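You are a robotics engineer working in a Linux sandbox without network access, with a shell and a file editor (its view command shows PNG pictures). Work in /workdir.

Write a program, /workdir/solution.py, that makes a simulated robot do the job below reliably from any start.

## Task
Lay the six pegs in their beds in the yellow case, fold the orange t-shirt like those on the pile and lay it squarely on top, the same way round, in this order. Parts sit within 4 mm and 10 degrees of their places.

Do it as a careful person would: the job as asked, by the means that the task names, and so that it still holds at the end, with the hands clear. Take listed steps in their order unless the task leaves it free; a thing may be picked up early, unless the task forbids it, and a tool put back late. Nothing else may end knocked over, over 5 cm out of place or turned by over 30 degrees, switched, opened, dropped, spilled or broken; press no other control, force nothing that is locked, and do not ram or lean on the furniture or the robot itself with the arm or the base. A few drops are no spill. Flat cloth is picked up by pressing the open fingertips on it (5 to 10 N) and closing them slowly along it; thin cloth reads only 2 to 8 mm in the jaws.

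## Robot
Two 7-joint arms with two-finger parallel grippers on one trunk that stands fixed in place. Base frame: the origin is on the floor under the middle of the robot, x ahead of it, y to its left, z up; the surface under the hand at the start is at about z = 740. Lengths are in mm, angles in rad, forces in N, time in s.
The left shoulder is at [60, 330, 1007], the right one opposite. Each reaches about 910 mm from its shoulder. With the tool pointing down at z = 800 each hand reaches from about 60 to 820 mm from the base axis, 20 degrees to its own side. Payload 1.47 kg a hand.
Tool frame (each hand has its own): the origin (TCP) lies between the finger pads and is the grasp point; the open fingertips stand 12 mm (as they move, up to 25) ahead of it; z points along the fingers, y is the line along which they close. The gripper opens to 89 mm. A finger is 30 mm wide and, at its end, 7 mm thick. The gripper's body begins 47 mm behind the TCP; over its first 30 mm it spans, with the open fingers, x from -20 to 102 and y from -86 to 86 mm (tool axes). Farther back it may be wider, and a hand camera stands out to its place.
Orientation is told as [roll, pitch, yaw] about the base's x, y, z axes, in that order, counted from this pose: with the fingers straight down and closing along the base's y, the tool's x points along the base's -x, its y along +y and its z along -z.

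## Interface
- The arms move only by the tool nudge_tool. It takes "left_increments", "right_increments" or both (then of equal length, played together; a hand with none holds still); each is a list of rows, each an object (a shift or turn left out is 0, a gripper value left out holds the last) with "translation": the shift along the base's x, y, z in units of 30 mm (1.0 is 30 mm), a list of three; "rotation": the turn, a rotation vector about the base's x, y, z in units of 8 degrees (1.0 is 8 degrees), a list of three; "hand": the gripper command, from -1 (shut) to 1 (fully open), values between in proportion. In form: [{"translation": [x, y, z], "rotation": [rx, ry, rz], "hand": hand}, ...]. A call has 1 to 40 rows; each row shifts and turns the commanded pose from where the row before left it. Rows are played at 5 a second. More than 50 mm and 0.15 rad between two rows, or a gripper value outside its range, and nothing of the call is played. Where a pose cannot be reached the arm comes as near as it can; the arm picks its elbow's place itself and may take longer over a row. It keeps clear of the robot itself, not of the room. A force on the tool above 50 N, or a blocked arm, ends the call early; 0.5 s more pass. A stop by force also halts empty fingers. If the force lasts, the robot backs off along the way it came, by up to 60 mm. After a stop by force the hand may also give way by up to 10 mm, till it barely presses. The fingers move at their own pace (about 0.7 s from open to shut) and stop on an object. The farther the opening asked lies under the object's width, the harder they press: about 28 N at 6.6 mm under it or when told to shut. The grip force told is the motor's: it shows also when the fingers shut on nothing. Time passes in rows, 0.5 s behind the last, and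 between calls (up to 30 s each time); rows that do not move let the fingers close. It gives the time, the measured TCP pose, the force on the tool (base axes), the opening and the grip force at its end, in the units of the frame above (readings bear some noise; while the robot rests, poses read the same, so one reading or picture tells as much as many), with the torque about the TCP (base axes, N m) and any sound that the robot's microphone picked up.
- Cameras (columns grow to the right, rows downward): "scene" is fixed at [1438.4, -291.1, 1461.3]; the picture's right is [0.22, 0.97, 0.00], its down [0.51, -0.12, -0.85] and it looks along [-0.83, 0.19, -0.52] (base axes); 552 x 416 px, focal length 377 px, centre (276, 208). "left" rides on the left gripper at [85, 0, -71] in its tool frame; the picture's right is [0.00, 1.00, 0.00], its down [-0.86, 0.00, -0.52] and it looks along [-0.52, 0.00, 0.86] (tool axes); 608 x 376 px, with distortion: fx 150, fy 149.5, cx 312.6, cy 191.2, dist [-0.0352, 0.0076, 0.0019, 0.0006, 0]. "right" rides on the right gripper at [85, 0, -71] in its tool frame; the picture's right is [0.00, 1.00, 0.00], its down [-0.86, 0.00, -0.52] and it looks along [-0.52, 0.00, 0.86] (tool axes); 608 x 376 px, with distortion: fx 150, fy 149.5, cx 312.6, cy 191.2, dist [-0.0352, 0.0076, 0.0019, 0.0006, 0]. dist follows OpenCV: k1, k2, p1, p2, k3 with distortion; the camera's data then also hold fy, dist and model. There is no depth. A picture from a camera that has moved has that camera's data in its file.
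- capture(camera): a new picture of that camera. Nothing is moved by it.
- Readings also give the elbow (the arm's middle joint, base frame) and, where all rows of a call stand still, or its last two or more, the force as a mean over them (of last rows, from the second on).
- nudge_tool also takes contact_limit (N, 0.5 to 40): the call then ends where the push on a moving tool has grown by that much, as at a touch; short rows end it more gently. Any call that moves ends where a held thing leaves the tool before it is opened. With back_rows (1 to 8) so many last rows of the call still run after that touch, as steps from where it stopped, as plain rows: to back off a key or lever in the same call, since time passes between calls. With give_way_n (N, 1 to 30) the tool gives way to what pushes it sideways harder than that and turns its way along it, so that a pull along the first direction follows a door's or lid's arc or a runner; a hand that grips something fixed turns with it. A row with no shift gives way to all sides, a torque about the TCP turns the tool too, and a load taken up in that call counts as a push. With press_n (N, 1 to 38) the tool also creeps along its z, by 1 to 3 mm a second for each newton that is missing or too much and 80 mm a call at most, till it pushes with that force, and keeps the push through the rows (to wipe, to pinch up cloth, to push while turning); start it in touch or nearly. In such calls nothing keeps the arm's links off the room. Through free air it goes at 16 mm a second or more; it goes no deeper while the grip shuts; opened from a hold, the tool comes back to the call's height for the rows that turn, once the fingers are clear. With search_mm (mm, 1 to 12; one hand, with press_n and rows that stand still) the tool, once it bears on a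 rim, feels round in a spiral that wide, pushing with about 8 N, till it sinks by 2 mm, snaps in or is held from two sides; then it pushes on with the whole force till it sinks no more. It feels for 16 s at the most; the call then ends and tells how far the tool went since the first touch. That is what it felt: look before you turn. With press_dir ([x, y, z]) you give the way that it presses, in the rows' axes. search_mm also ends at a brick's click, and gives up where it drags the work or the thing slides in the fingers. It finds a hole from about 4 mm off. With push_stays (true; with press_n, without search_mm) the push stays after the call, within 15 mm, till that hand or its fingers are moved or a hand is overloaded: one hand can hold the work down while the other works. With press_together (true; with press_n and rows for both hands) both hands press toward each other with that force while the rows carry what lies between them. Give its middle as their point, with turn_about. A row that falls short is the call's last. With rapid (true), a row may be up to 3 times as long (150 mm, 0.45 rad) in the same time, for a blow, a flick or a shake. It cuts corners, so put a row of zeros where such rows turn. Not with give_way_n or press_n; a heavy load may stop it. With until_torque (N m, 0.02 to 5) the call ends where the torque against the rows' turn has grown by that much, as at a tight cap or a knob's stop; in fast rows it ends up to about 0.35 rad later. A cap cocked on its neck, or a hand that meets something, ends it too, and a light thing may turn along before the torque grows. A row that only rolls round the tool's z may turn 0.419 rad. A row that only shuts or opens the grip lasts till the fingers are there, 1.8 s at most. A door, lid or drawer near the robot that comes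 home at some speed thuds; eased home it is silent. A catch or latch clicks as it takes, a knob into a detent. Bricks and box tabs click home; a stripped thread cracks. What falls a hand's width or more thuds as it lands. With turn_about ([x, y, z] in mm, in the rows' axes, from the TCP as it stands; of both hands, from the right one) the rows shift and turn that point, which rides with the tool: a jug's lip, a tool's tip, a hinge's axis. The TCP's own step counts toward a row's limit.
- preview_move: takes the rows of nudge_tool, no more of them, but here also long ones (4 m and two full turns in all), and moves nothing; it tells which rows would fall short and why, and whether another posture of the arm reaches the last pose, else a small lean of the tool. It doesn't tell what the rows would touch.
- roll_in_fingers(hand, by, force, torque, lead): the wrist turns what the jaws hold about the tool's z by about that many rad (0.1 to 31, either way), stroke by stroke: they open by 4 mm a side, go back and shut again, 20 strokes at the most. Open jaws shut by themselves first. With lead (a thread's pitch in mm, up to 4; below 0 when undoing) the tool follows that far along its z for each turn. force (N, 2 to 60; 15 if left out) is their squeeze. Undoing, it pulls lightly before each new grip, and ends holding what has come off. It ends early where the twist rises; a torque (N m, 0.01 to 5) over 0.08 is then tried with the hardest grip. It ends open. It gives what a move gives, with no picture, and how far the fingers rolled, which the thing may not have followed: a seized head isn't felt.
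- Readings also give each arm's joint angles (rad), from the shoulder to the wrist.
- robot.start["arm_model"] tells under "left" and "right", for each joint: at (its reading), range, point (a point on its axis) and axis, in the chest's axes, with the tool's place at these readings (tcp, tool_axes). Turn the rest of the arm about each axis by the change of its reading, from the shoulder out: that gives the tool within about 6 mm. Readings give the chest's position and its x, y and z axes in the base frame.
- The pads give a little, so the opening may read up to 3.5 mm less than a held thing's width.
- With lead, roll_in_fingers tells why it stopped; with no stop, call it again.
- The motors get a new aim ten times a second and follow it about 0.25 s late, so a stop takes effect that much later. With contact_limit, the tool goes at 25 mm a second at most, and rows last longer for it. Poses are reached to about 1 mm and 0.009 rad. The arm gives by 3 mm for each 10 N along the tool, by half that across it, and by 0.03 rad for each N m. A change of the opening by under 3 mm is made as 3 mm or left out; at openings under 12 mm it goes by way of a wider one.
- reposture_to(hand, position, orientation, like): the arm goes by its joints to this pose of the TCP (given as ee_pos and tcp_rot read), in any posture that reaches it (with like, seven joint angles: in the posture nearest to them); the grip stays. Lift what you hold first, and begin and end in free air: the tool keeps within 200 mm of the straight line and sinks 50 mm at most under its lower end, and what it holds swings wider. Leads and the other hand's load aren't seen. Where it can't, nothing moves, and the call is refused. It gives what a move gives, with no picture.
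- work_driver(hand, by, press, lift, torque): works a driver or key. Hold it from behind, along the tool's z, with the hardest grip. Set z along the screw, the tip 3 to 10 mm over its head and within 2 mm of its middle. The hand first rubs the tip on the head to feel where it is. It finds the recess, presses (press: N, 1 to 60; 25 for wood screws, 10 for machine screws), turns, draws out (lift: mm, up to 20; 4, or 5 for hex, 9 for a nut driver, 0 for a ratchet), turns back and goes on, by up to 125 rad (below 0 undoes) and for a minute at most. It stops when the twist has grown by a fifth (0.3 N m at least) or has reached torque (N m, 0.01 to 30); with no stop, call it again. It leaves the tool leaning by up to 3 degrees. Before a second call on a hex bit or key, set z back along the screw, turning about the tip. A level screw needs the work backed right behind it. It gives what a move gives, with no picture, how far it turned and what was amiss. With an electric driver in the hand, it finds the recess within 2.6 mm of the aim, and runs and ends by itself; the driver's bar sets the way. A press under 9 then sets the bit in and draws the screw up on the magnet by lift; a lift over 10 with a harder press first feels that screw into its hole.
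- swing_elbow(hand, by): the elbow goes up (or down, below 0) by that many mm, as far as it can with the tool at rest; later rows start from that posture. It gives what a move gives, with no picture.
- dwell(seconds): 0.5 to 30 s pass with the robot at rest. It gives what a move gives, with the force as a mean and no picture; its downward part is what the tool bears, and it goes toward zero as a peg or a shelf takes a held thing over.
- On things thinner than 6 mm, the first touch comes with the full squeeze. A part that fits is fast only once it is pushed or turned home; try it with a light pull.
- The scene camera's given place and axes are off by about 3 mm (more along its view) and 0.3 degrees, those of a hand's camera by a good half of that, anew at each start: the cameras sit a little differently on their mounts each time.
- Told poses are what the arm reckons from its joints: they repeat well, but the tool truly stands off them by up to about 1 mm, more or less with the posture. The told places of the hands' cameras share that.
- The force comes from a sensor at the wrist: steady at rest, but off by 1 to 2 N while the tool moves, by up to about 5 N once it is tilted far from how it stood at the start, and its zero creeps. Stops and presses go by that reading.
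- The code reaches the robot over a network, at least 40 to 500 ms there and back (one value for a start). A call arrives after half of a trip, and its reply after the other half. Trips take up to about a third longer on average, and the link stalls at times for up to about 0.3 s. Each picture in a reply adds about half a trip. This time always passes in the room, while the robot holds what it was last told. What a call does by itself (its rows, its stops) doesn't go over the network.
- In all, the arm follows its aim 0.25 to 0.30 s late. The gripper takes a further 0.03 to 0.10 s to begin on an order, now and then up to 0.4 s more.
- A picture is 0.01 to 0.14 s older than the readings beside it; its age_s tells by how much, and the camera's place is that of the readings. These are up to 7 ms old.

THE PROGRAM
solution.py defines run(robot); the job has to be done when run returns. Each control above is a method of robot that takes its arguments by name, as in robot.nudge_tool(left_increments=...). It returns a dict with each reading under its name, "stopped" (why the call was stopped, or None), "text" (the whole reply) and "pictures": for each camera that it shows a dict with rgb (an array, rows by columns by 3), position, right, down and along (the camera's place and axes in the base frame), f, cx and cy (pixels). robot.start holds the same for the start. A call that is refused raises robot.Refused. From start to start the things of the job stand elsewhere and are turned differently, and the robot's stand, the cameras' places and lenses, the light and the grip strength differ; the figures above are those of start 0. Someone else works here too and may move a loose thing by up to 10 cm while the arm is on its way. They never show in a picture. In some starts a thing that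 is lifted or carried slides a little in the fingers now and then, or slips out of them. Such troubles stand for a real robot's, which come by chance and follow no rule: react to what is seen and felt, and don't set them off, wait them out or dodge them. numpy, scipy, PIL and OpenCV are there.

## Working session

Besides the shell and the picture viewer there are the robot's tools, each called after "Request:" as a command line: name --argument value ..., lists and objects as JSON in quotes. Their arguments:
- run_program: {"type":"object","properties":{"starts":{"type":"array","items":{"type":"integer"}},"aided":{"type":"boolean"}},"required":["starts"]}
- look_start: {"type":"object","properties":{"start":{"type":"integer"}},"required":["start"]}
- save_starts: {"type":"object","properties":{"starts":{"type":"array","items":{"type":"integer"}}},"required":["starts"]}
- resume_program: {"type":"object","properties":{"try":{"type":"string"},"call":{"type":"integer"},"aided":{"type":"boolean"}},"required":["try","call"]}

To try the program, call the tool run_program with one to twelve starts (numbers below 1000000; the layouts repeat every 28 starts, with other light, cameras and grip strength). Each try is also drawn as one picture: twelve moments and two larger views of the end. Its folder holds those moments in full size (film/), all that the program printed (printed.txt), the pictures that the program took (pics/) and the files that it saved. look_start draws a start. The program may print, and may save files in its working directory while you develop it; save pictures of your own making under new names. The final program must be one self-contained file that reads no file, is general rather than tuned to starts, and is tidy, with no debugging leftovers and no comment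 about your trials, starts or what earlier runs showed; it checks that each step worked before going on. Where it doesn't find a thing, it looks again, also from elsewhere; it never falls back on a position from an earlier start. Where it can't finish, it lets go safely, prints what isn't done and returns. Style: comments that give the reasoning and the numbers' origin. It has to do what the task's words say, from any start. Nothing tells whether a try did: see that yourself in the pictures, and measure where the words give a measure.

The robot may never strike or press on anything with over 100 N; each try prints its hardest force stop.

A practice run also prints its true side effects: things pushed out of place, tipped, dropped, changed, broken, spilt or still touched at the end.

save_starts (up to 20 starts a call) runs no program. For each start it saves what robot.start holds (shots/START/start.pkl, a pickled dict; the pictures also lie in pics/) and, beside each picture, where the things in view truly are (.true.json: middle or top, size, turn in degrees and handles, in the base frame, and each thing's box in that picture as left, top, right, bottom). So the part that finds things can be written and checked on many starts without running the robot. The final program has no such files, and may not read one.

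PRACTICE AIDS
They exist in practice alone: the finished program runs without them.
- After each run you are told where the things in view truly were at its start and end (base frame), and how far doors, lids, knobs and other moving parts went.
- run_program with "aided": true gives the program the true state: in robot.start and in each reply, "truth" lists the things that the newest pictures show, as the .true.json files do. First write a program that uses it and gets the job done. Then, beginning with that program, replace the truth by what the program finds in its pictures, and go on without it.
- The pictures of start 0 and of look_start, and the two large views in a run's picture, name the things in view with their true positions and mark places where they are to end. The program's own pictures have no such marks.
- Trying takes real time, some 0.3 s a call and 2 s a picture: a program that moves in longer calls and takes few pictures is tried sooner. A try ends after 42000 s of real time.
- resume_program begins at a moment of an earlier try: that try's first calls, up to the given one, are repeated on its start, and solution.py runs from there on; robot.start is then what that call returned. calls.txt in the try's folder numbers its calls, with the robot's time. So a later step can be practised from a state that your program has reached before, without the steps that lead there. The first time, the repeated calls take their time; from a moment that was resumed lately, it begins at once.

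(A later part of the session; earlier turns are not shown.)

```bash
cd /workdir; ls; ls dev dev/src runs | head -120; wc -l dev/src/*.py dev/x_s1.py dev/overlay.py dev/lib.py
```

```text
__pycache__
dev
log.txt
pics
runs
shots
solution.py
start0
tmp
dev:
base.py
build.sh
crops.py
e1.py
e10.py
e11.py
e12.py
e13.py
e2.py
e3.py
e4.py
e5.py
e6.py
e7.py
e8.py
e9.py
lib.py
mk.sh
montage.py
overlay.py
picio.py
showcap.py
src
src_pegs_ok
x_pegs.py
x_probe.py
x_s1.py

dev/src:
10_rig.py
20_see.py
30_pegs.py
40_site.py
50_spread.py
60_fold.py

runs:
002_start1
004_start0
005_start0
006_start0
006_start12
006_start21
007_start1
007_start16
007_start25
007_start6
008_start1
008_start16
008_start25
008_start6
009_start6
010_start6
011_start6
012_start6
013_start6
014_start6
015_start6
016_start6
017_start0
017_start10
017_start12
017_start17
017_start19
017_start2
017_start4
017_start8
018_start10
018_start12
018_start17
018_start26
018_start4
018_start8
019_start1
019_start12
019_start17
019_start24
019_start8
020_start15
021_start0
021_start1
021_start12
021_start17
021_start19
021_start24
021_start4
021_start8
  164 dev/src/10_rig.py
  196 dev/src/20_see.py
  264 dev/src/30_pegs.py
  123 dev/src/40_site.py
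  154 dev/src/50_spread.py
   23 dev/src/60_fold.py
  117 dev/x_s1.py
   49 dev/overlay.py
   27 dev/lib.py
 1117 total
```

```bash
cd /workdir; cat dev/src/10_rig.py dev/src/20_see.py
```

```text
"""Lay six pegs in their case, then fold the T-shirt and lay it on the pile.

Lengths are in mm, angles in degrees, and places in the robot's base frame.
A hand's place is always that of its shut fingertips.
"""
import cv2
import numpy as np
from scipy import ndimage
from scipy.spatial.transform import Rotation

TABLE = 740.0
SIDE = {'left': 1, 'right': -1}
OTHER = {'left': 'right', 'right': 'left'}
OPEN = 89.0
TIP = 25.0      # the shut fingertips stand this far ahead of the TCP
UP = np.array([0.0, 0.0, 1.0])
CAMERA = np.array([85.0, 0.0, -71.0])   # a hand's camera in the tool's frame


class Setback(Exception):
    """A step did not work; the text says how."""


def vec(*parts):
    return np.hstack(parts).astype(float)


def norm(v):
    return float(np.linalg.norm(v))


def heading(angle):
    """Level unit vector at this angle from the base's x."""
    return vec(np.cos(np.radians(angle)), np.sin(np.radians(angle)), 0)


def bearing(v):
    return float(np.degrees(np.arctan2(v[1], v[0])))


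def nearest_turn(angle, to, period=360):
    """The angle that is the same as this one and lies nearest to another."""
    return to + (angle - to + period / 2) % period - period / 2


# ---------------------------------------------------------------- moving

def tool(yaw, lean=(0, 0)):
    """Axes of a tool that is turned by yaw and then leant.

    The lean is a level vector: it tells where the fingers point, and its
    length by how many degrees. The camera is on the left at yaw -90, ahead at
    -180 and on the right at -270; the wrist's stops lie around 0 and -360.
    """
    swing = Rotation.from_rotvec(np.radians([lean[1], -lean[0], 0]))
    twist = Rotation.from_euler('z', yaw, degrees=True)
    return (swing * twist).as_matrix() @ np.diag([-1.0, 1.0, -1.0])


def yaw_and_lean(axes, near=-180):
    """The inverse of tool(), as one vector."""
    z = axes[:, 2]
    lean = z[:2] * np.degrees(np.arctan2(norm(z[:2]), -z[2])) / max(norm(z[:2]), 1e-9)
    return vec(nearest_turn(bearing((tool(-180, lean).T @ axes)[[0, 1], 0] * [1, -1]) - 180, near), lean)


def within_reach(hand, tip, axes):
    """These axes, leant away from the shoulder as far as the reach demands.

    From the arm's model: the last joint's bend lies 272 mm behind the tips,
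    the wrist's centre 76 mm beside that, and it gets 640 mm from the shoulder.
    """
    shoulder = vec(60, 330 * SIDE[hand], 1007)
    hinge = np.cross(-UP, heading(bearing(tip - shoulder)))
    for angle in np.radians(np.arange(80)):
        leant = Rotation.from_rotvec(hinge * angle).as_matrix() @ axes
        z = leant[:, 2]
        bend = tip - 272 * z - shoulder
        beside = bend - z * (bend @ z)
        if norm(bend - 76 * beside / norm(beside)) < 628:
            break
    return leant


class Rig:
    """The robot, with its last readings."""

    def __init__(self, robot):
        self.robot = robot
        self.state = robot.start
        self.mount = {hand: np.zeros(3) for hand in SIDE}

    def axes(self, hand):
        turn = Rotation.from_euler('xyz', self.state[hand + '_tcp_rot'])
        return turn.as_matrix() @ tool(0)

    def tip(self, hand):
        return vec(self.state[hand + '_ee_pos']) + TIP * self.axes(hand)[:, 2]

    def opening(self, hand):
        return self.state[hand + '_grip_width']

    def force(self, hand):
        return vec(self.state[hand + '_contact_force'])

    def look(self, camera):
        data = self.robot.capture(camera=camera)['pictures'][camera]
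        return Picture(data, self.opening(camera), self.mount[camera]) if camera in SIDE else Picture(data)

    def play(self, rows, **options):
        """Play rows for one hand or both; False if the call was stopped."""
        for first in range(0, len(next(iter(rows.values()))), 40):
            self.state = self.robot.nudge_tool(
                **{hand + '_increments': r[first:first + 40] for hand, r in rows.items()}, **options)
            if self.state['stopped']:
                return False
        return True

    def move(self, ways, step=40, **options):
        """Move hands together along waypoints (tip, axes, opening).

        None keeps what was. Yaw and lean change evenly, so no turn passes the
        wrist's stop; the last joint tells on which side of it a hand is now.
        """
        knots = {}
        for hand, way in ways.items():
            tip, axes = self.tip(hand), self.axes(hand)
            near = SIDE[hand] * np.degrees(self.state[hand + '_joint angles'][6]) - 180
            knots[hand] = [vec(tip, yaw_and_lean(axes, near))]
            for new_tip, new_axes, _ in way:
                tip = tip if new_tip is None else vec(new_tip)
                if new_axes is None:
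                    knots[hand].append(vec(tip, knots[hand][-1][3:]))
                else:
                    knots[hand].append(vec(tip, yaw_and_lean(within_reach(hand, tip, new_axes))))
        # A row may turn by 8.6 degrees; yaw and lean add up at the worst.
        counts = np.max([[max(1, norm(d[:3]) / step, (abs(d[3]) + norm(d[4:])) / 8)
                          for d in np.diff(k, axis=0)] for k in knots.values()], axis=0)
        rows = {hand: [] for hand in ways}
        for hand, k in knots.items():
            for start, end, count, (_, _, opening) in zip(k, k[1:], np.ceil(counts), ways[hand]):
                poses = np.linspace(start, end, int(count) + 1)
                for a, b in zip(poses, poses[1:]):
                    was, will = tool(a[3], a[4:]), tool(b[3], b[4:])
                    shift = b[:3] - a[:3] - TIP * (will[:, 2] - was[:, 2])
                    turn = np.degrees(Rotation.from_matrix(will @ was.T).as_rotvec())
                    row = {'translation': (shift / 30).tolist(), 'rotation': (turn / 8).tolist()}
                    if opening is not None:
                        row['hand'] = 2 * opening / OPEN - 1
                    rows[hand].append(row)
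        return self.play(rows, **options)

    def go(self, hand, tip=None, axes=None, opening=None, **options):
        return self.move({hand: [(tip, axes, opening)]}, **options)

    def grip(self, hands, opening, **options):
        """Open or shut the fingers on the spot."""
        return self.play({hand: [{'hand': 2 * opening / OPEN - 1}] for hand in hands}, **options)

    def touch_down(self, hand, lowest):
        """Sink till the hand feels something; tells whether it did."""
        return not self.go(hand, vec(self.tip(hand)[:2], lowest), step=5, contact_limit=3)


# ---------------------------------------------------------------- seeing

class Picture:
    """A picture with its camera; the mount is that camera's error in the tool's axes."""

    def __init__(self, data, opening=None, mount=(0, 0, 0)):
        self.data = data
        self.rgb = np.asarray(data['rgb'], np.float32)
        self.position = vec(data['position'])
        self.axes = np.array([data['right'], data['down'], data['along']], float)
        self.focal = vec(data['f'], data.get('fy', data['f']))
        self.centre = vec(data['cx'], data['cy'])
        self.dist = vec(data.get('dist', np.zeros(5)))
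        self.hidden = np.zeros(self.rgb.shape[:2], np.uint8)
        if opening is not None:
            tool_axes = self.axes.T @ np.array([[0, 1, 0], [-0.856, 0, -0.517], [-0.517, 0, 0.856]])
            tcp = self.position - tool_axes @ CAMERA
            self.position += tool_axes @ mount
            self.hide_gripper(tcp, tool_axes, opening)

    def hide_gripper(self, tcp, axes, opening):
        """Mark what a hand's camera shows of its own gripper, with 2.5 mm to spare."""
        self.hidden[292:] = 1
        lead = np.interp(opening, (35, 50, 70, OPEN), (TIP, 23, 18.5, 12.5))
        # Depth behind the tips, half width and outer face of a finger and of its linkage.
        for parts in (((-2.5, 14, 10), (35, 17.5, 17)), ((30, 17.5, 17), (60, 17.5, 36))):
            for side in (-1, 1):
                corners = [(x, side * (opening / 2 + y), lead - back)
                           for back, half, outer in parts for x in (-half, half) for y in (-2.5, outer)]
                hull = cv2.convexHull(self.pixels(tcp + corners @ axes.T).astype(np.int32))
                cv2.fillConvexPoly(self.hidden, hull, 1)

    def pixels(self, points):
        seen = (points - self.position) @ self.axes.T
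        x, y = (seen[..., i] / np.maximum(seen[..., 2], 1.0) for i in (0, 1))
        k1, k2, p1, p2, k3 = self.dist
        r2 = x * x + y * y
        radial = 1 + r2 * (k1 + r2 * (k2 + r2 * k3))
        bent = np.stack([x * radial + 2 * p1 * x * y + p2 * (r2 + 2 * x * x),
                         y * radial + 2 * p2 * x * y + p1 * (r2 + 2 * y * y)], axis=-1)
        return np.clip(self.centre + self.focal * bent, -9, 9999)

    def sample(self, image, points):
        """The image's values at a 2-D array of places; NaN where they are not seen."""
        u, v = np.moveaxis(self.pixels(points).astype(np.float32), -1, 0)
        values = cv2.remap(np.asarray(image, np.float32), u, v, cv2.INTER_LINEAR, borderMode=cv2.BORDER_REPLICATE)
        values[cv2.remap(self.hidden, u, v, cv2.INTER_NEAREST, borderValue=1) > 0] = np.nan
        return values

    def warmth(self):
        """Red less blue. Being linear, it keeps a blurred edge in its place."""
        return (self.rgb[..., 0] - self.rgb[..., 2]) / 200

    def blueness(self):
        r, g, b = np.moveaxis(self.rgb, -1, 0)
        return (b - np.maximum(r, 0.8 * g)) / (b + r + 30)

    def yellowness(self):
        r, g, b = np.moveaxis(self.rgb, -1, 0)
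        return (np.minimum(r, g) - b) / (np.maximum(r, g) + 30) - np.maximum(r - 1.3 * g, 0) / (r + 30)

    def redness(self):
        return (self.rgb[..., 0] - self.rgb[..., 1]) / (self.rgb[..., 0] + 30)

    def whiteness(self):
        return np.maximum(3 * self.rgb.min(axis=-1) - 2 * self.rgb.max(axis=-1), 0) / 200

    def orangeness(self):
        """Above 0 on the shirt: the limit on green lies halfway between it and wood, in any light."""
        r, g, _ = np.moveaxis(self.rgb, -1, 0)
        return 0.38 + 0.0015 * r - (g + 3) / (r + 3)


def grown(mask, size):
    return cv2.dilate(mask.astype(np.uint8), np.ones((size, size), np.uint8)) > 0


class Grid:
    """A level raster over the table: rows go along x, columns along y."""

    def __init__(self, low, high, pitch):
        self.low, self.pitch = vec(low), pitch
        self.xy = np.stack(np.meshgrid(*(np.arange(a, b, pitch) for a, b in zip(low, high)),
                                       indexing='ij'), axis=-1).astype(float)
        self.shape = self.xy.shape[:2]

    def view(self, picture, image, z):
        """The image as if all that it shows lay at the height z."""
        return picture.sample(image, np.dstack([self.xy, np.full(self.shape, z)]))

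    def draw(self, *polygons):
        mask = np.zeros(self.shape, np.uint8)
        for polygon in polygons:
            cells = (np.asarray(polygon)[:, 1::-1] - self.low[::-1]) / self.pitch
            cv2.fillPoly(mask, [np.round(cells * 8).astype(np.int32)], 1, shift=3)
        return mask > 0


def placed(points, pose):
    """Points of a thing's own frame, for a thing at the pose (x, y, yaw)."""
    return pose[:2] + np.asarray(points, float) @ np.array([heading(pose[2])[:2], heading(pose[2] + 90)[:2]])


def box(length, width):
    return np.array([[-1, -1], [1, -1], [1, 1], [-1, 1]]) * [length / 2, width / 2]


def find_boxes(grid, score, size, margin, count, yaws=range(0, 180, 6), hollow=False):
    """Poses of boxes of this size, or of their rims, that score higher than the band round them.

    Gives up to count pairs (contrast, pose), the best first. The weakest side
    of the band counts most, so that a strip of something larger is no match.
    Places without a score (NaN) are left out, up to half of the box.
    """
    reach = grid.pitch * np.ceil((norm(size) / 2 + 1.5 * margin) / grid.pitch)
    stamp = Grid([-reach] * 2, [reach + 0.1] * 2, grid.pitch)
    known = np.dstack([np.nan_to_num(score), ~np.isnan(score)]).astype(np.float32)
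    contrasts = []
    for yaw in yaws:
        pose = vec(0, 0, yaw)
        inner = stamp.draw(placed(box(*(vec(size) - 3)), pose))
        if hollow:
            inner &= ~stamp.draw(placed(box(*(vec(size) - 2 * margin)), pose))
        band = stamp.draw(placed(box(*(vec(size) + 2 * margin)), pose))
        band &= ~stamp.draw(placed(box(*size), pose))
        left = stamp.xy @ heading(yaw + 90)[:2] > 0
        sums = [cv2.filter2D(known, -1, (m / m.sum()).astype(np.float32), borderType=cv2.BORDER_CONSTANT)
                for m in (inner, band & left, band & ~left)]
        means = [both[..., 0] / np.maximum(both[..., 1], 0.5) for both in sums]
        contrasts.append(means[0] - 0.75 * np.maximum(*means[1:]) - 0.25 * np.minimum(*means[1:]))
    best, best_yaw = np.max(contrasts, axis=0), vec(*yaws)[np.argmax(contrasts, axis=0)]
    border = int(min(size) / 2 / grid.pitch)
    best = np.pad(best[border:-border, border:-border], border, constant_values=-1)
    found = []
    for _ in range(count):
        cell = np.unravel_index(np.argmax(best), best.shape)
        found.append((best[cell], vec(grid.xy[cell], best_yaw[cell])))
        best[grid.draw(placed(box(*(1.7 * vec(size))), found[-1][1]))] = -1
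    return found


def edge(normal, points):
    """Rows (u, v, normal's u, normal's v) of points on one side of an outline."""
    points = np.array(list(points), float)
    return np.column_stack([points, np.tile(normal, (len(points), 1))])


def box_edges(length, width, corner):
    """The sides of a box, without its rounded corners."""
    along, across = (np.arange(corner - half, half - corner, 3) for half in (length / 2, width / 2))
    return np.vstack([edge((s, 0), ((s * length / 2, v) for v in across)) for s in (1, -1)]
                     + [edge((0, s), ((u, s * width / 2) for u in along)) for s in (1, -1)])


def fit_prism(picture, score, edges, bottom, top, pose, searches):
    """Fit an upright prism's silhouette to the places where the score falls.

    Each of the searches is how far to either side an edge is looked for. Length
    and width are left free, so that blur or a camera that is a little higher
    than told do not shift the result. Gives the pose, the two apparent scales
    and the share of the visible outline that has an edge (1 mm off counts half).
    """
    points, normals = edges[:, :2], edges[:, 2:]
    half = np.abs(points).max(axis=0)
    pose, swell, share = vec(pose), np.zeros(2), 0.0
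    for search in searches:
        p = placed(points * (1 + swell / half), pose)
        n = placed(normals, vec(0, 0, pose[2]))
        # Where a side faces the camera, its foot bounds the silhouette.
        z = np.where(np.sum(n * (picture.position[:2] - p), axis=1) > 0, bottom, top)
        offsets = np.arange(-search - 1, search + 1.01, 0.25)
        line = p[:, None] + offsets[:, None] * n[:, None]
        values = picture.sample(score, np.dstack([line, np.broadcast_to(z[:, None], line.shape[:2])]))
        seen = ~np.isnan(values).any(axis=1)
        if seen.sum() < 12:
            return pose, 1 + swell / half, 0.0
        fall = np.maximum(values[seen, :-8] - values[seen, 8:], 0)
        peak = fall.max(axis=1)
        crest = np.maximum(fall - 0.7 * peak[:, None], 0) + 1e-9
        miss = crest @ offsets[4:-4] / crest.sum(axis=1)
        turning = points[:, 0] * normals[:, 1] - points[:, 1] * normals[:, 0]
        slopes = np.column_stack([n, turning / 50, points * normals / half])[seen]
        strength = np.clip(peak / (np.percentile(peak, 60) + 1e-9), 0, 1) ** 2
        stiffness = np.diag([0.02, 0.02, 0.02, 0.5, 0.5])
        change, spread = np.zeros(5), 2.0 * search
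        for _ in range(7):
            weight = strength / (1 + ((miss - slopes @ change) / spread) ** 2)
            change = np.linalg.solve(slopes.T * weight @ slopes + stiffness,
                                     slopes.T * weight @ miss - stiffness @ vec(0, 0, 0, swell))
            spread = max(spread / 2, 0.25 * search)
        pose += vec(change[:2], np.degrees(change[2] / 50))
        swell += change[3:]
        share = np.mean((peak > 0.04) / (1 + (miss - slopes @ change) ** 2))
    return pose, 1 + swell / half, share
```

```bash
cd /workdir; cat dev/src/40_site.py dev/src/50_spread.py dev/src/60_fold.py
```

```text
# ---------------------------------------------------------------- the folding place

# Sizes along x and along y, as measured in rectified pictures.
BASKET_SIZE, BASKET_RIM = (242, 320), TABLE + 90
BOARD_SIZE, BOARD_TOP = (250, 220), TABLE + 6
PILE_SIZE, PILE_TOP = (182, 164), TABLE + 47


def look_from(rig, hand, place, axes, opening=OPEN):
    """A picture with the hand's camera at this place."""
    rig.go(hand, place - axes @ (CAMERA - vec(0, 0, TIP)), axes, opening)
    return rig.look(hand)


def look_over(rig, hand, spot, height=420):
    """A picture from above; with this lean the camera sees 30 degrees ahead and behind."""
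    return look_from(rig, hand, vec(spot[:2], TABLE + height), tool(-180, (12, 0)))


def search(rig, hand, spot, locate, height=420):
    """Look for something from above a spot, then from other places."""
    for shift in ((0, 0), (-70, 90), (60, -70), (-50, -120), (40, 140)):
        try:
            return locate(look_over(rig, hand, spot[:2] + shift, height))
        except Setback as setback:
            missing = setback
    raise missing


def largest_patch(mask):
    """The largest connected part of a mask, with its holes filled."""
    outlines, _ = cv2.findContours(mask.astype(np.uint8), cv2.RETR_EXTERNAL, cv2.CHAIN_APPROX_NONE)
    patch = np.zeros(mask.shape, np.uint8)
    if outlines:
        cv2.drawContours(patch, [max(outlines, key=cv2.contourArea)], 0, 1, cv2.FILLED)
    return patch > 0


def shirt_patch(picture, grid, z):
    patch = largest_patch(grid.view(picture, picture.orangeness(), z) > 0)
    if patch.sum() * grid.pitch ** 2 < 90 ** 2:
        raise Setback('the shirt is not in view')
    return patch


def locate_heap(picture, z):
    """The innermost point of the shirt as it lies."""
    grid = Grid((150, -850), (950, 450), 3)
    depth = cv2.distanceTransform(shirt_patch(picture, grid, z).astype(np.uint8), cv2.DIST_L2, 5)
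    return grid.xy[depth > 0.8 * depth.max()].mean(axis=0)


def locate_basket(picture, near):
    grid = Grid(near[:2] - [200, 240], near[:2] + [200, 240], 4)
    (_, pose), = find_boxes(grid, grid.view(picture, picture.whiteness(), BASKET_RIM), BASKET_SIZE, 14, 1,
                            range(-12, 13, 3), hollow=True)
    pose, _, share = fit_prism(picture, picture.whiteness(), box_edges(*BASKET_SIZE, 35), BASKET_RIM, BASKET_RIM,
                               pose, [9, 6, 4, 4])
    if share < 0.55:
        raise Setback('the basket is not in view')
    return pose


def locate_pile(picture):
    """The pose of the top shirt's outline; its collar is toward the robot."""
    grid = Grid((400, -850), (980, 250), 4)
    score = np.clip(picture.blueness() * 3, 0, 1)
    (contrast, pose), = find_boxes(grid, grid.view(picture, score, PILE_TOP - 5), PILE_SIZE, 20, 1, range(-24, 25, 3))
    if contrast < 0.8:
        raise Setback('the pile is not in view')
    return fit_prism(picture, score, box_edges(*PILE_SIZE, 25), PILE_TOP - 14, PILE_TOP - 8, pose, [9, 6, 4, 4])[0]


def locate_board(picture, near):
    covered = grown((picture.orangeness() > 0) | (picture.redness() < -0.1), 3)
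    pose, _, share = fit_prism(picture, np.where(covered, np.nan, 2 * picture.redness()),
                               box_edges(*BOARD_SIZE, 8), TABLE, BOARD_TOP, near, [14, 9, 4, 4])
    if share < 0.3:
        raise Setback("the pile's board is not in view")
    return pose


def shove(rig, hand, axes, x, side, start, end, z=None):
    """Push a wall or an edge along y with both open fingers, to the left for a side of 1.

    Without a height the fingers feel for the table and go 2 mm above it.
    """
    # The fingers are 30 mm wide, and come down 12 mm short of what they push.
    start, end = start - 27 * side, end - 15 * side
    # The open tips stand 12.5 mm behind the shut ones.
    low = TABLE - 12.5 * abs(axes[2, 2]) + 15 * abs(axes[2, 0]) if z is None else z
    start, end = start + 12.5 * axes[1, 2], end + 12.5 * axes[1, 2]
    rig.move({hand: [(vec(x, start, TABLE + 150), axes, OPEN), (vec(x, start, low + 50), None, None)]})
    if z is None:
        rig.go(hand, vec(x, start, low + 14), step=12)
        rig.touch_down(hand, low - 5)
        z = rig.tip(hand)[2] + 2
    elif not rig.go(hand, vec(x, start, z), step=5, contact_limit=5):
        z = np.inf
    if z < low + 5.5:
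        rig.move({hand: [(vec(x, start, z), None, None), (vec(x, start + 10 * side, z), None, None),
                         (vec(x, start + 18 * side, z), None, None), (vec(x, end - 6 * side, z), None, None),
                         (vec(x, end, z), None, None), (vec(x, end - 10 * side, z + 2), None, None)]}, step=20)
    rig.go(hand, vec(rig.tip(hand)[:2], TABLE + 150))


class Site:
    """Where the shirt is folded: between the basket and the case, with the hem near the robot."""

    def __init__(self, rig, case):
        self.case = case
        pile = search(rig, 'right', vec(640, -480), locate_pile)
        self.board = search(rig, 'right', pile - [30, 0, 0], lambda p: locate_board(p, locate_pile(p) - [7, 0, 0]), 300)
        self.basket = search(rig, 'right', self.board - [265, 0, 0],
                             lambda p: locate_basket(p, locate_heap(p, BASKET_RIM - 40)))
        # The sleeves reach 190 mm to each side, and the diagonal with the hands 245.
        case_edge = placed(box(*CASE_SIZE), case)[:, 1].min()
        self.y = min(case_edge - 200, self.board[1] + BOARD_SIZE[1] / 2 + 265)
        # The board has to pass behind the folded shirt, which is 195 mm long.
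        self.hem = self.board[0] - BOARD_SIZE[0] / 2 - 238

    def spot(self, x, y=0):
        return vec(self.hem + x, self.y + y)
# ---------------------------------------------------------------- spreading the shirt

# One half of the flat shirt's outline, from the hem round the sleeve to the collar:
# lengths from the hem and from the centre line.
HALF_OUTLINE = np.array([(0, 143), (223, 143), (222, 178), (312, 186), (353, 118), (388, 48), (370, 0)], float)
OUTLINE = np.vstack([HALF_OUTLINE, HALF_OUTLINE[-2::-1] * [1, -1]])
HANGING = TABLE + 590   # the shirt hangs 450 mm at most, and a hand has to pass below it


def facing(hand, angle):
    """Axes with the jaws shutting along x, leant toward the other hand, the camera outside."""
    return tool(-180 + 90 * SIDE[hand], (0, -SIDE[hand] * angle))


def holds_cloth(rig, hand):
    return rig.opening(hand) > 0.5 and rig.opening(hand) < 25


def carry(rig, ways, step=40):
    """Move hands that hold the shirt."""
    if not rig.move(ways, step) or not all(holds_cloth(rig, hand) for hand in ways):
        raise Setback('the shirt slipped out of the fingers')


def stand_back(rig, site, hands=SIDE):
    rig.move({hand: [(vec(rig.tip(hand)[:2], max(rig.tip(hand)[2], TABLE + 150)), None, None),
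                     (vec(site.spot(130, 300 * SIDE[hand]), TABLE + 300), tool(-180), None)] for hand in hands})


def pinch(rig, places, opening=36, floor=TABLE):
    """Pinch up flat cloth; the places are a spot and axes for each hand."""
    ways = {}
    for hand, (spot, axes) in places.items():
        axes = within_reach(hand, vec(spot, floor), axes)
        corner = abs(axes[2, 0]) * 15 + abs(axes[2, 1]) * (opening / 2 + 7)
        ways[hand] = [(vec(spot, floor + corner + above), axes, opening) for above in (130, 60, 18, 6)]
    rig.move(ways)
    rig.play({hand: [{'translation': [0, 0, 0]}] * 3 + [{'hand': -1}] for hand in places}, press_n=6)
    if not all(holds_cloth(rig, hand) for hand in places):
        raise Setback('the fingers did not catch the cloth')


def let_go(rig, aways, opening=28):
    """Open a little while rising, then draw the fingers away, so that no cloth comes along."""
    rig.move({hand: [(rig.tip(hand) + vec(vec(away) * share, rise), None, opening)
                     for share, rise in ((0, 2), (0, 4), (0, 6), (1, 30), (1, 70))] for hand, away in aways.items()})


def find_lowest(rig, hand, top):
    """The lowest tip of the shirt that hangs from the top, carved out of three side views."""
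    grid = Grid(top[:2] - 120, top[:2] + 120, 4)
    heights = np.arange(TABLE + 40, top[2] - 120, 4)
    points = np.concatenate([np.broadcast_to(grid.xy.reshape(1, -1, 2), (len(heights), grid.xy.size // 2, 2)),
                             np.broadcast_to(heights[:, None, None], (len(heights), grid.xy.size // 2, 1))], axis=2)
    # One view tells no depth, so at first the shirt is taken to hang straight down.
    possible = np.abs(points[..., 1] - top[1]) < 6
    votes, level = np.zeros(possible.shape, int), top[2] - 380
    for number, (shift, distance) in enumerate(((0, 260), (140, 210), (-110, 210))):
        place = vec(top[0] + shift, top[1] + SIDE[hand] * distance, max(level, BASKET_RIM + 70))
        picture = look_from(rig, hand, place, facing(hand, 75))
        seen = picture.sample(picture.orangeness(), points)
        votes += np.where(np.isnan(seen), 0, np.where(seen > 0, 1, -9))
        parts, count = ndimage.label((votes > min(number, 1)).reshape(-1, *grid.shape) & (possible.reshape(-1, *grid.shape) | (number > 0)))
        if not count:
            raise Setback('the hanging shirt is not in view')
        cloth = points[(parts == np.argmax(np.bincount(parts.ravel())[1:]) + 1).reshape(votes.shape)]
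        level = cloth[:, 2].min()
    return vec(cloth[cloth[:, 2] < level + 28, :2].mean(axis=0), level)


def take_lowest(rig, site, holder):
    """Let the shirt hang from one hand and take its lowest tip with the other; gives the length between them."""
    taker = OTHER[holder]
    carry(rig, {holder: [(vec(site.spot(160), HANGING), facing(holder, 55), None)]})
    rig.robot.dwell(seconds=1)
    for _ in range(3):
        axes = facing(taker, 75)
        # The pads are 30 mm wide, and their middle lies 25 mm behind the tips.
        tip = find_lowest(rig, taker, rig.tip(holder)) + 14 * UP + 20 * axes[:, 2]
        rig.move({taker: [(tip - 110 * axes[:, 2], axes, 80), (tip, None, None)]})
        rig.grip([taker], 0)
        if not holds_cloth(rig, holder):
            break
        if holds_cloth(rig, taker):
            return norm(rig.tip(holder) - rig.tip(taker)) - 15
        rig.go(taker, tip - 110 * axes[:, 2], opening=80)
    raise Setback('the lowest tip was not caught')


def hold_apart(rig, site, span, height, angle):
    carry(rig, {hand: [(vec(site.spot(160, SIDE[hand] * span / 2), height), facing(hand, angle), None)] for hand in SIDE})


def pass_over(rig, site, holder):
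    """The holder lets go from the same height as the other hand, so that the shirt does not fall far."""
    hold_apart(rig, site, 170, HANGING - 90, 55)
    rig.grip([holder], 70)
    rig.go(holder, vec(site.spot(160, SIDE[holder] * 300), HANGING - 170), facing(holder, 65))


def lift_heap(rig, site):
    """The right hand takes the shirt as it lies."""
    for tips in (TABLE + 63, TABLE + 35, None):
        heap = search(rig, 'right', site.basket, lambda p: locate_heap(p, TABLE + 60))
        rig.move({'right': [(vec(heap, TABLE + 180), tool(-180), 60), (vec(heap, tips or TABLE + 20), None, None)]})
        rig.grip(['right'], 0)
        if holds_cloth(rig, 'right'):
            carry(rig, {'right': [(vec(heap, TABLE + 480), None, None)]})
            return
        rig.go('right', vec(heap, TABLE + 180), opening=60)
    raise Setback('the fingers did not catch the shirt')


def lay(rig, middle, line, toward, span, drop):
    """Lay the shirt out by drawing it over the table while the hands sink.

    The hands end a span apart, at this middle, the left one at the bearing line
    from the right one. They get there going toward the other bearing, with a drop of cloth behind them.
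    """
    was = bearing(rig.tip('left') - rig.tip('right'))
    turn = nearest_turn(line - was, 0)
    here, top = (rig.tip('left') + rig.tip('right'))[:2] / 2, TABLE + drop + 40
    start = middle - (drop + 20) * heading(toward)[:2]
    ways = {}
    for hand in SIDE:
        yaw = yaw_and_lean(rig.axes(hand))[0]
        yaw_turn = turn if abs(turn) > 50 or True else 0
        ways[hand] = [(vec(spot + SIDE[hand] * span / 2 * heading(was + share * turn)[:2], z), tool(yaw + share * yaw_turn), None)
                      for spot, z, share in (((here + start) / 2, top, 0.5), (start, top, 1), (start, top - 30, 1),
                                             ((start + middle) / 2, TABLE + drop / 2 + 12, 1), (middle, TABLE + 16, 1))]
    carry(rig, ways, 35)
    ends = {hand: rig.tip(hand)[:2] for hand in SIDE}
    let_go(rig, {hand: 22 * heading(toward)[:2] for hand in SIDE})
    return ends


def peel(rig, site, toward, drop):
    """Lift what the hands have pinched, going over the rest so that nothing is dragged."""
    here = (rig.tip('left') + rig.tip('right'))[:2] / 2
    carry(rig, {hand: [(vec(rig.tip(hand)[:2] + share * (toward - here), TABLE + height), None, None)
                       for share, height in ((0.05, 30), (0.6, 0.45 * drop), (1, drop + 40))] for hand in SIDE})


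def shake_out(rig, site):
    """Take the lowest tip by turns till the hands hold the shirt's diagonal, and lay that out."""
    holder = 'right'
    for count in range(5):
        length = take_lowest(rig, site, holder)
        if count and length > 385:
            hold_apart(rig, site, length - 15, TABLE + 330, 10)
            return lay(rig, site.spot(385, -15), 90, 0, length - 10, 260)
        pass_over(rig, site, holder)
        holder = OTHER[holder]
    raise Setback('the shirt does not hang free')
# ---------------------------------------------------------------- folding

def local(points, pose):
    """Places as seen from a pose: the inverse of placed()."""
    return placed(np.asarray(points, float) - pose[:2], vec(0, 0, -pose[2]))


def view_shirt(rig, site, z=TABLE + 5, hand='left'):
    """The places that the shirt covers, and those of its print."""
    stand_back(rig, site)
    picture = look_over(rig, hand, site.spot(200))
    grid = Grid(site.spot(-120, -350), site.spot(560, 350), 2)
    patch = shirt_patch(picture, grid, z)
    return grid.xy[patch], grid.xy[patch & (grid.view(picture, picture.orangeness(), z) < -0.1)]


def turn_over(rig, moves, rise):
    """Carry pinched edges over in an arc. A move is (start, end, yaw, first lean, last lean)."""
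    carry(rig, {hand: [(vec(start + (end - start) * (1 - np.cos(np.pi * t)) / 2,
                            TABLE + rise * norm(end - start) / 2 * np.sin(np.pi * t) + 4 + 13 * t),
                        tool(yaw, vec(first) + t * (vec(last) - first)), None) for t in np.arange(1, 9) / 8]
                for hand, (start, end, yaw, first, last) in moves.items()}, 28)
    let_go(rig, {hand: 18 * (end - start) / norm(end - start) for hand, (start, end, *_) in moves.items()}, 26)
```

```bash
cd /workdir; cat dev/x_s1.py dev/overlay.py dev/lib.py dev/build.sh
```

```text
spy_on('find_lowest','take_lowest','locate_heap','locate_basket','locate_pile','locate_board','lay')
P0={0:406.4,1:460.6,2:450.5,3:420.6,4:473.7,5:444.1,6:384.8,7:365.0,8:428.0,9:451.0,10:389.0,11:385.6,12:404.8,13:449.7,14:387.2,15:398.2,16:374.2,17:443.4,18:376.6,19:381.5,20:443.5,21:422.4,22:381.4,23:436.0,24:362.3,25:445.6,26:457.4,27:455.0}
def variant(robot,starts): return int(np.argmin([abs(P0[s]-robot.start['right_ee_pos'][0]) for s in starts]))
def SH(): return np.array(THINGS['orange t-shirt']['own_corners'])[:,:2]
def pair_pinch(rig,site,a,b,swap=False):
    if (a[1]<b[1]) != swap: a,b=b,a
    th=bearing(a-b); yaw=nearest_turn(th,-150,180)
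    rig.move({h:[(vec(p,TABLE+230),tool(yaw),36)] for h,p in (('left',a),('right',b))})
    pinch(rig,{'left':(a,tool(yaw)),'right':(b,tool(yaw))})
def hem_points(cloth):
    C=SH(); u=(C[0]-C[1])/norm(C[0]-C[1]); v=vec(-u[1],u[0])
    if v@(cloth.mean(0)-C[0])<0: v=-v
    return C[0]-u*18+v*9,C[1]+u*18+v*9
def frame():
    C=SH(); o=(C[0]+C[1])/2; n=vec(THINGS['orange t-shirt']['neck'][:2]); return vec(o,bearing(n-o))
def reach_out(q,side,v0,v1):
    m=(q[:,0]>v0)&(q[:,0]<v1); return np.percentile(side*q[m,1],99.5)
def side_fold(rig,site,cloth,pose,side,var):
    q=local(cloth,pose); far='left' if side>0 else 'right'; near=OTHER[far]
    uh=reach_out(q,side,5,45); us=reach_out(q,side,255,290)
    v0=np.percentile(q[(side*q[:,1]>uh-40)&(q[:,0]<100),0],1)
    log('   fold',side,fm(pose),uh,us,v0)
    out=side*heading(pose[2]+90)[:2]; yaw=pose[2]-180
    P=lambda v,u:placed([(v,side*u)],pose)[0]
    inset=[14,26,16,18][var]; opening=[36,36,36,50][var]
    moves={near:(P(v0+20,uh-10),P(v0+20,194-uh+10),yaw,0*out,28*out)}
    if var==2: moves[far]=(P(272,us-inset),P(272,205-us+inset),yaw+90*side,-18*out,35*out)
    else: moves[far]=(P(272,us-inset),P(272,194+(opening-36)/2-us+inset),yaw,-[10,0,0,10][var]*out,38*out)
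    rig.move({h:[(vec(m[0][0],site.y+SIDE[h]*140,TABLE+240),tool(-180),36),(vec(m[0],TABLE+170),tool(m[2],m[3]),opening)] for h,m in moves.items()})
    pinch(rig,{h:(m[0],tool(m[2],m[3])) for h,m in moves.items()},opening if var==3 else 36)
    turn_over(rig,moves,0.8)
    rig.move({h:[(vec(rig.tip(h)[0],site.y+SIDE[h]*140,TABLE+200),None,None)] for h in SIDE})
def half_fold(rig,site,cloth,pose):
    q=local(cloth,pose); mid=(reach_out(q,1,20,350)-reach_out(q,-1,20,350))/2
    lo,hi=np.percentile(q[:,0],[0.5,99.9]); ahead=heading(pose[2])[:2]; left=heading(pose[2]+90)[:2]
    moves={}
    for h,s in SIDE.items():
        u=mid+s*64; vp=np.percentile(q[abs(q[:,1]-u)<12,0],99.5)-20
        moves[h]=(placed([(vp,u)],pose)[0],placed([(lo+hi+18-vp,u)],pose)[0],pose[2]-180+90*s,-s*18*left,-s*14*left+12*ahead)
    log('   half',mid,lo,hi,[fm(m[0]) for m in moves.values()])
    pinch(rig,{h:(m[0],tool(m[2],m[3])) for h,m in moves.items()})
    turn_over(rig,moves,0.85)
def bring_board(rig,site):
    b=search(rig,'right',site.board-[30,0,0],lambda p:locate_board(p,locate_pile(p)-[7,0,0]),300)
    goal=min(site.y+60,-60)
    shove(rig,'right',tool(-270,(0,-10)),b[0]-25,1,b[1]-110,goal-110)
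    return vec(b[0],goal,0)
def lay_on_pile(rig,site,cloth,pile,var):
    (cx,cy),(w,hh),a=cv2.minAreaRect(cloth.astype(np.float32)); pose=vec(cx,cy,nearest_turn(a,0,90))
    q=local(cloth,pose); lo=np.percentile(q[:,0],2); hi=np.percentile(q[:,0],99); mid=np.mean(np.percentile(q[:,1],[2,98]))
    log('   package',fm(pose),w,hh,lo,hi,mid)
    ahead=heading(pose[2])[:2]; left=heading(pose[2]+90)[:2]
    lean=[0,14][var]; opening=54
    places={h:(placed([(lo+18,mid+s*60)],pose)[0],tool(pose[2]-180+90*s,-s*13*left+lean*ahead)) for h,s in SIDE.items()}
    pinch(rig,places,opening)
    L=hi-lo-18-opening/2
    ways={h:[(vec(placed([(lo+18+x,mid+s*61)],pose)[0],TABLE+z),None,None) for x,z in ((3,20),(25,80),(80,140),(L+10,L+45),(L+10,L+100))] for h,s in SIDE.items()}
    carry(rig,ways,28); rig.look('scene')
    ahead=heading(pile[2])[:2]; left=heading(pile[2]+90)[:2]; far=PILE_SIZE[0]/2
    ways={h:[(vec(placed([(far-x,s*61)],pile)[0],PILE_TOP+z),tool(pile[2]-180+90*s,-s*13*left+30*ahead),None) for x,z in ((10,L+50),(10,L+20),(14,L),(0.4*L,0.85*L),(0.72*L,0.58*L),(0.93*L,0.3*L),(L+2,14))] for h,s in SIDE.items()}
    carry(rig,{h:w[:1] for h,w in ways.items()},28); rig.look('scene')
    carry(rig,{h:w[1:] for h,w in ways.items()},25); rig.look('scene')
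    let_go(rig,{h:-22*ahead for h in SIDE},34)
def run(robot):
    v=variant(robot,[0,1,4,8,12,17,19,24]); log('variant',v)
    rig=Rig(Spy(robot))
    rig.move({'left':[(vec(500,270,1050),tool(-270),None)],'right':[(vec(480,-330,1080),tool(-180),None)]})
    case=search_case(rig,vec(520,220,0)); calibrate(rig,case)
    rig.go('left',vec(450,280,1050),tool(-180))
    site=Site(rig,case); log('site',site.hem,site.y)
    edge_=site.basket[1]+160; goal=min(edge_,site.y-228)
    if edge_-goal>8: shove(rig,'right',tool(-90),site.basket[0],-1,edge_,goal,BASKET_RIM-40)
    site.basket[1]+=goal-edge_
    stand_back(rig,site)
    lift_heap(rig,site)
    shake_out(rig,site)
    cloth,_=view_shirt(rig,site)
    C=SH(); mid=cloth.mean(0)
    pair_pinch(rig,site,*[c+(mid-c)/norm(mid-c)*8 for c in C[2:]])
    peel(rig,site,site.spot(200),300)
    lay(rig,site.spot(350),90,0,335,290)
    cloth,_=view_shirt(rig,site)
    pair_pinch(rig,site,*hem_points(cloth)); peel(rig,site,site.spot(230),385)
    lay(rig,site.spot(12),90,180,248,385)
    cloth,pr=view_shirt(rig,site); log('print',len(pr))
    if len(pr)>60:
        pair_pinch(rig,site,*hem_points(cloth)); peel(rig,site,site.spot(230),385)
        lay(rig,site.spot(190,140),0,90,248,340)
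        cloth,pr=view_shirt(rig,site)
        a,b=sorted(hem_points(cloth),key=lambda p:p[0])
        pair_pinch(rig,site,a,b,a[1]<b[1]); peel(rig,site,site.spot(200),385)
        lay(rig,site.spot(12),90,180,248,385)
        cloth,pr=view_shirt(rig,site); log('print',len(pr))
    pose=frame()
    side_fold(rig,site,cloth,pose,1,v%4)
    cloth,_=view_shirt(rig,site)
    C=SH(); h=C[np.argmin(C[:2,1])]; n=vec(THINGS['orange t-shirt']['neck'][:2])
    yaw=bearing(n-h)-np.degrees(np.arctan2(141,372)); pose=vec(h+141*heading(yaw+90)[:2],yaw)
    side_fold(rig,site,cloth,pose,-1,v%4)
    cloth,_=view_shirt(rig,site)
    half_fold(rig,site,cloth,pose)
    cloth,_=view_shirt(rig,site,TABLE+12)
    stand_back(rig,site)
    b=bring_board(rig,site)
    stand_back(rig,site)
    pile=locate_pile(look_over(rig,'left',b[:2]-[60,0],330)); pile[2]=locate_board(rig.look('left'),pile-[7,0,0])[2]
    cloth,_=view_shirt(rig,site,TABLE+12)
    lay_on_pile(rig,site,cloth,pile,v//4)
    stand_back(rig,site); look_over(rig,'left',b[:2]-[30,0],330); rig.look('scene')
    stand_back(rig,site)
    b=locate_board(look_over(rig,'left',b[:2]-[30,0],330),pile-[7,0,0]); stand_back(rig,site)
    if b[1]+110>-90:
        shove(rig,'left',tool(-270,(0,-45)),b[0]-25,-1,b[1]+110,-125); stand_back(rig,site,['left'])
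        b=locate_board(look_over(rig,'right',vec(b[0]-30,-215),330),vec(b[0],-218,b[2]))
    shove(rig,'right',tool(-90,(0,-8)),b[0]-25,-1,b[1]+110,site.board[1]+110)
    if edge_-goal>8: shove(rig,'right',tool(-90),site.basket[0],1,goal-20,edge_-20,BASKET_RIM-40)
    look_over(rig,'right',site.board[:2]-[30,0],330)

# ===== development overlay: logging only =====
import time as _time, sys as _sys
def log(*a):
    with open('log.txt','a') as f: print(*a,file=f)
def fm(v,d=0): return None if v is None else (np.round(np.asarray(v,float),d).tolist() if d else np.round(np.asarray(v,float)).astype(int).tolist())
LAST={}; THINGS={}; NOW=[]; CALL=[0]
class Spy:
    def __init__(s,robot):
        s.r=robot; s.start=robot.start; s.Refused=robot.Refused; s.note(robot.start)
    def note(s,r):
        LAST.update({k:v for k,v in r.items() if 'grip_width' in k})
        if r.get('truth') is not None and r.get('pictures'):
            NOW[:]=r['truth']
        for t in r.get('truth',[]): THINGS[t['name']]=t
    def __getattr__(s,name):
        def call(**kw):
            t=_time.time(); r=getattr(s.r,name)(**kw); CALL[0]+=1; s.note(r)
            f=_sys._getframe(1); who=[]
            while f and len(who)<2:
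                if f.f_code.co_name not in ('play','move','go','grip','look','touch_down','wrapped','<listcomp>','<dictcomp>'): who.append(f.f_code.co_name)
                f=f.f_back
            if name=='capture':
                import pickle
                sh=THINGS.get('orange t-shirt')
                pickle.dump((dict(r['pictures'][kw['camera']],opening=r.get(kw['camera']+'_grip_width',LAST.get(kw['camera']+'_grip_width'))),list(NOW),who),open(f'cap_{CALL[0]:03d}.pkl','wb'))
                log(f"#{CALL[0]} cap {kw['camera']} {who[0]}",*([fm(sh['own_corners']),fm(sh['neck']),sh['lies_open']] if sh and 'peg' not in ''.join(who) else []))
            else:
                hs=[h for h in SIDE if h+'_increments' in kw] or list(SIDE)
                log(f"#{CALL[0]} {who[0]} t={r['time_s']} r={_time.time()-t:.0f}",*[f"{h[0].upper()}={fm(r[h+'_ee_pos'],1 if 'peg' in ''.join(who) else 0)} w{r[h+'_grip_width']} g{r[h+'_gripper_force']:.0f} {fm(r[h+'_contact_force'])}" for h in hs],(r.get('stopped') or '').replace('the force on the tool changed by as much as was asked','TOUCH').replace('stopped in ','').split('; the commanded')[0][:110],*['!!'+l[:190] for l in r['text'].split('\n') if 'reach' in l or 'sound' in l or 'sank' in l])
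            return r
        return call
def spy_on(*names):
    for n in names:
        def make(f,n):
            def wrapped(*a,**k):
                r=f(*a,**k)
                def show(x):
                    if isinstance(x,(tuple,list)): return [show(y) for y in x]
                    if isinstance(x,np.ndarray): return fm(x,1) if x.size<20 else x.shape
                    if isinstance(x,(float,np.floating)): return round(float(x),3)
                    return x
                log('   ',n,show(r)); return r
            return wrapped
        globals()[n]=make(globals()[n],n)
_print=print
def print(*a,**k):
    _print(*a,**k)
    if 'file' not in k: log('>>>',*a)
import sys,pickle,glob,json,numpy as np,cv2
exec(''.join(open(f).read() for f in sorted(glob.glob('/workdir/dev/src/*.py'))))
def cap(f):
    p,t,w=pickle.load(open(f,'rb')); return Picture(p,p.get('opening',{'pick_peg':33,'seat_peg':18.4,'is_seated':30}.get(w[0],89)) if 'dist' in p else None),t,w
def shot(n,cam):
    s=pickle.load(open(f'/workdir/shots/{n}/start.pkl','rb'))
    t=json.load(open(glob.glob(f'/workdir/shots/{n}/pics/*{cam}.true.json')[0]))
    return Picture(s['pictures'][cam],None if cam=='scene' else 89),t,s
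def sheet(ims,cols,out):
    h=max(i.shape[0] for i in ims); w=max(i.shape[1] for i in ims)
    ims=[np.pad(i,((0,h-i.shape[0]),(0,w-i.shape[1]),(0,0))) for i in ims]
    while len(ims)%cols: ims.append(ims[0]*0)
    cv2.imwrite(out,np.vstack([np.hstack(ims[i:i+cols]) for i in range(0,len(ims),cols)])[:,:,::-1])
def top(pic,g,z): return np.ascontiguousarray(np.nan_to_num(g.view(pic,pic.rgb,z)).astype(np.uint8))
def poly(im,g,P,col,closed=True):
    cv2.polylines(im,[np.round((np.asarray(P)[:,1::-1]-g.low[::-1])/g.pitch*8).astype(np.int32)],closed,col,1,cv2.LINE_AA,3)
def dot(im,g,p,col,r=3):
    cv2.circle(im,tuple(int(v) for v in np.round((np.asarray(p)[1::-1]-g.low[::-1])/g.pitch)),r,col,-1)
def label(im,s): cv2.putText(im,str(s),(3,13),0,0.45,(255,255,255),2); cv2.putText(im,str(s),(3,13),0,0.45,(0,0,0),1)
def fm(v,d=0): return None if v is None else (np.round(np.asarray(v,float),d).tolist() if d else np.round(np.asarray(v,float)).astype(int).tolist())
def things(n):
    out={}
    for f in glob.glob(f'/workdir/shots/{n}/pics/*.true.json'):
        t=json.load(open(f))
        if isinstance(t,dict): t=t.get('things',t)
        for x in t: out[(x['name'],tuple(x['centre']))]=x
    return list(out.values())
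#!/bin/sh
# build.sh EXPERIMENT: core + logging overlay + experiment
cd /workdir; cat dev/src/*.py dev/overlay.py "$1" > solution.py; python3 -m py_compile solution.py
```

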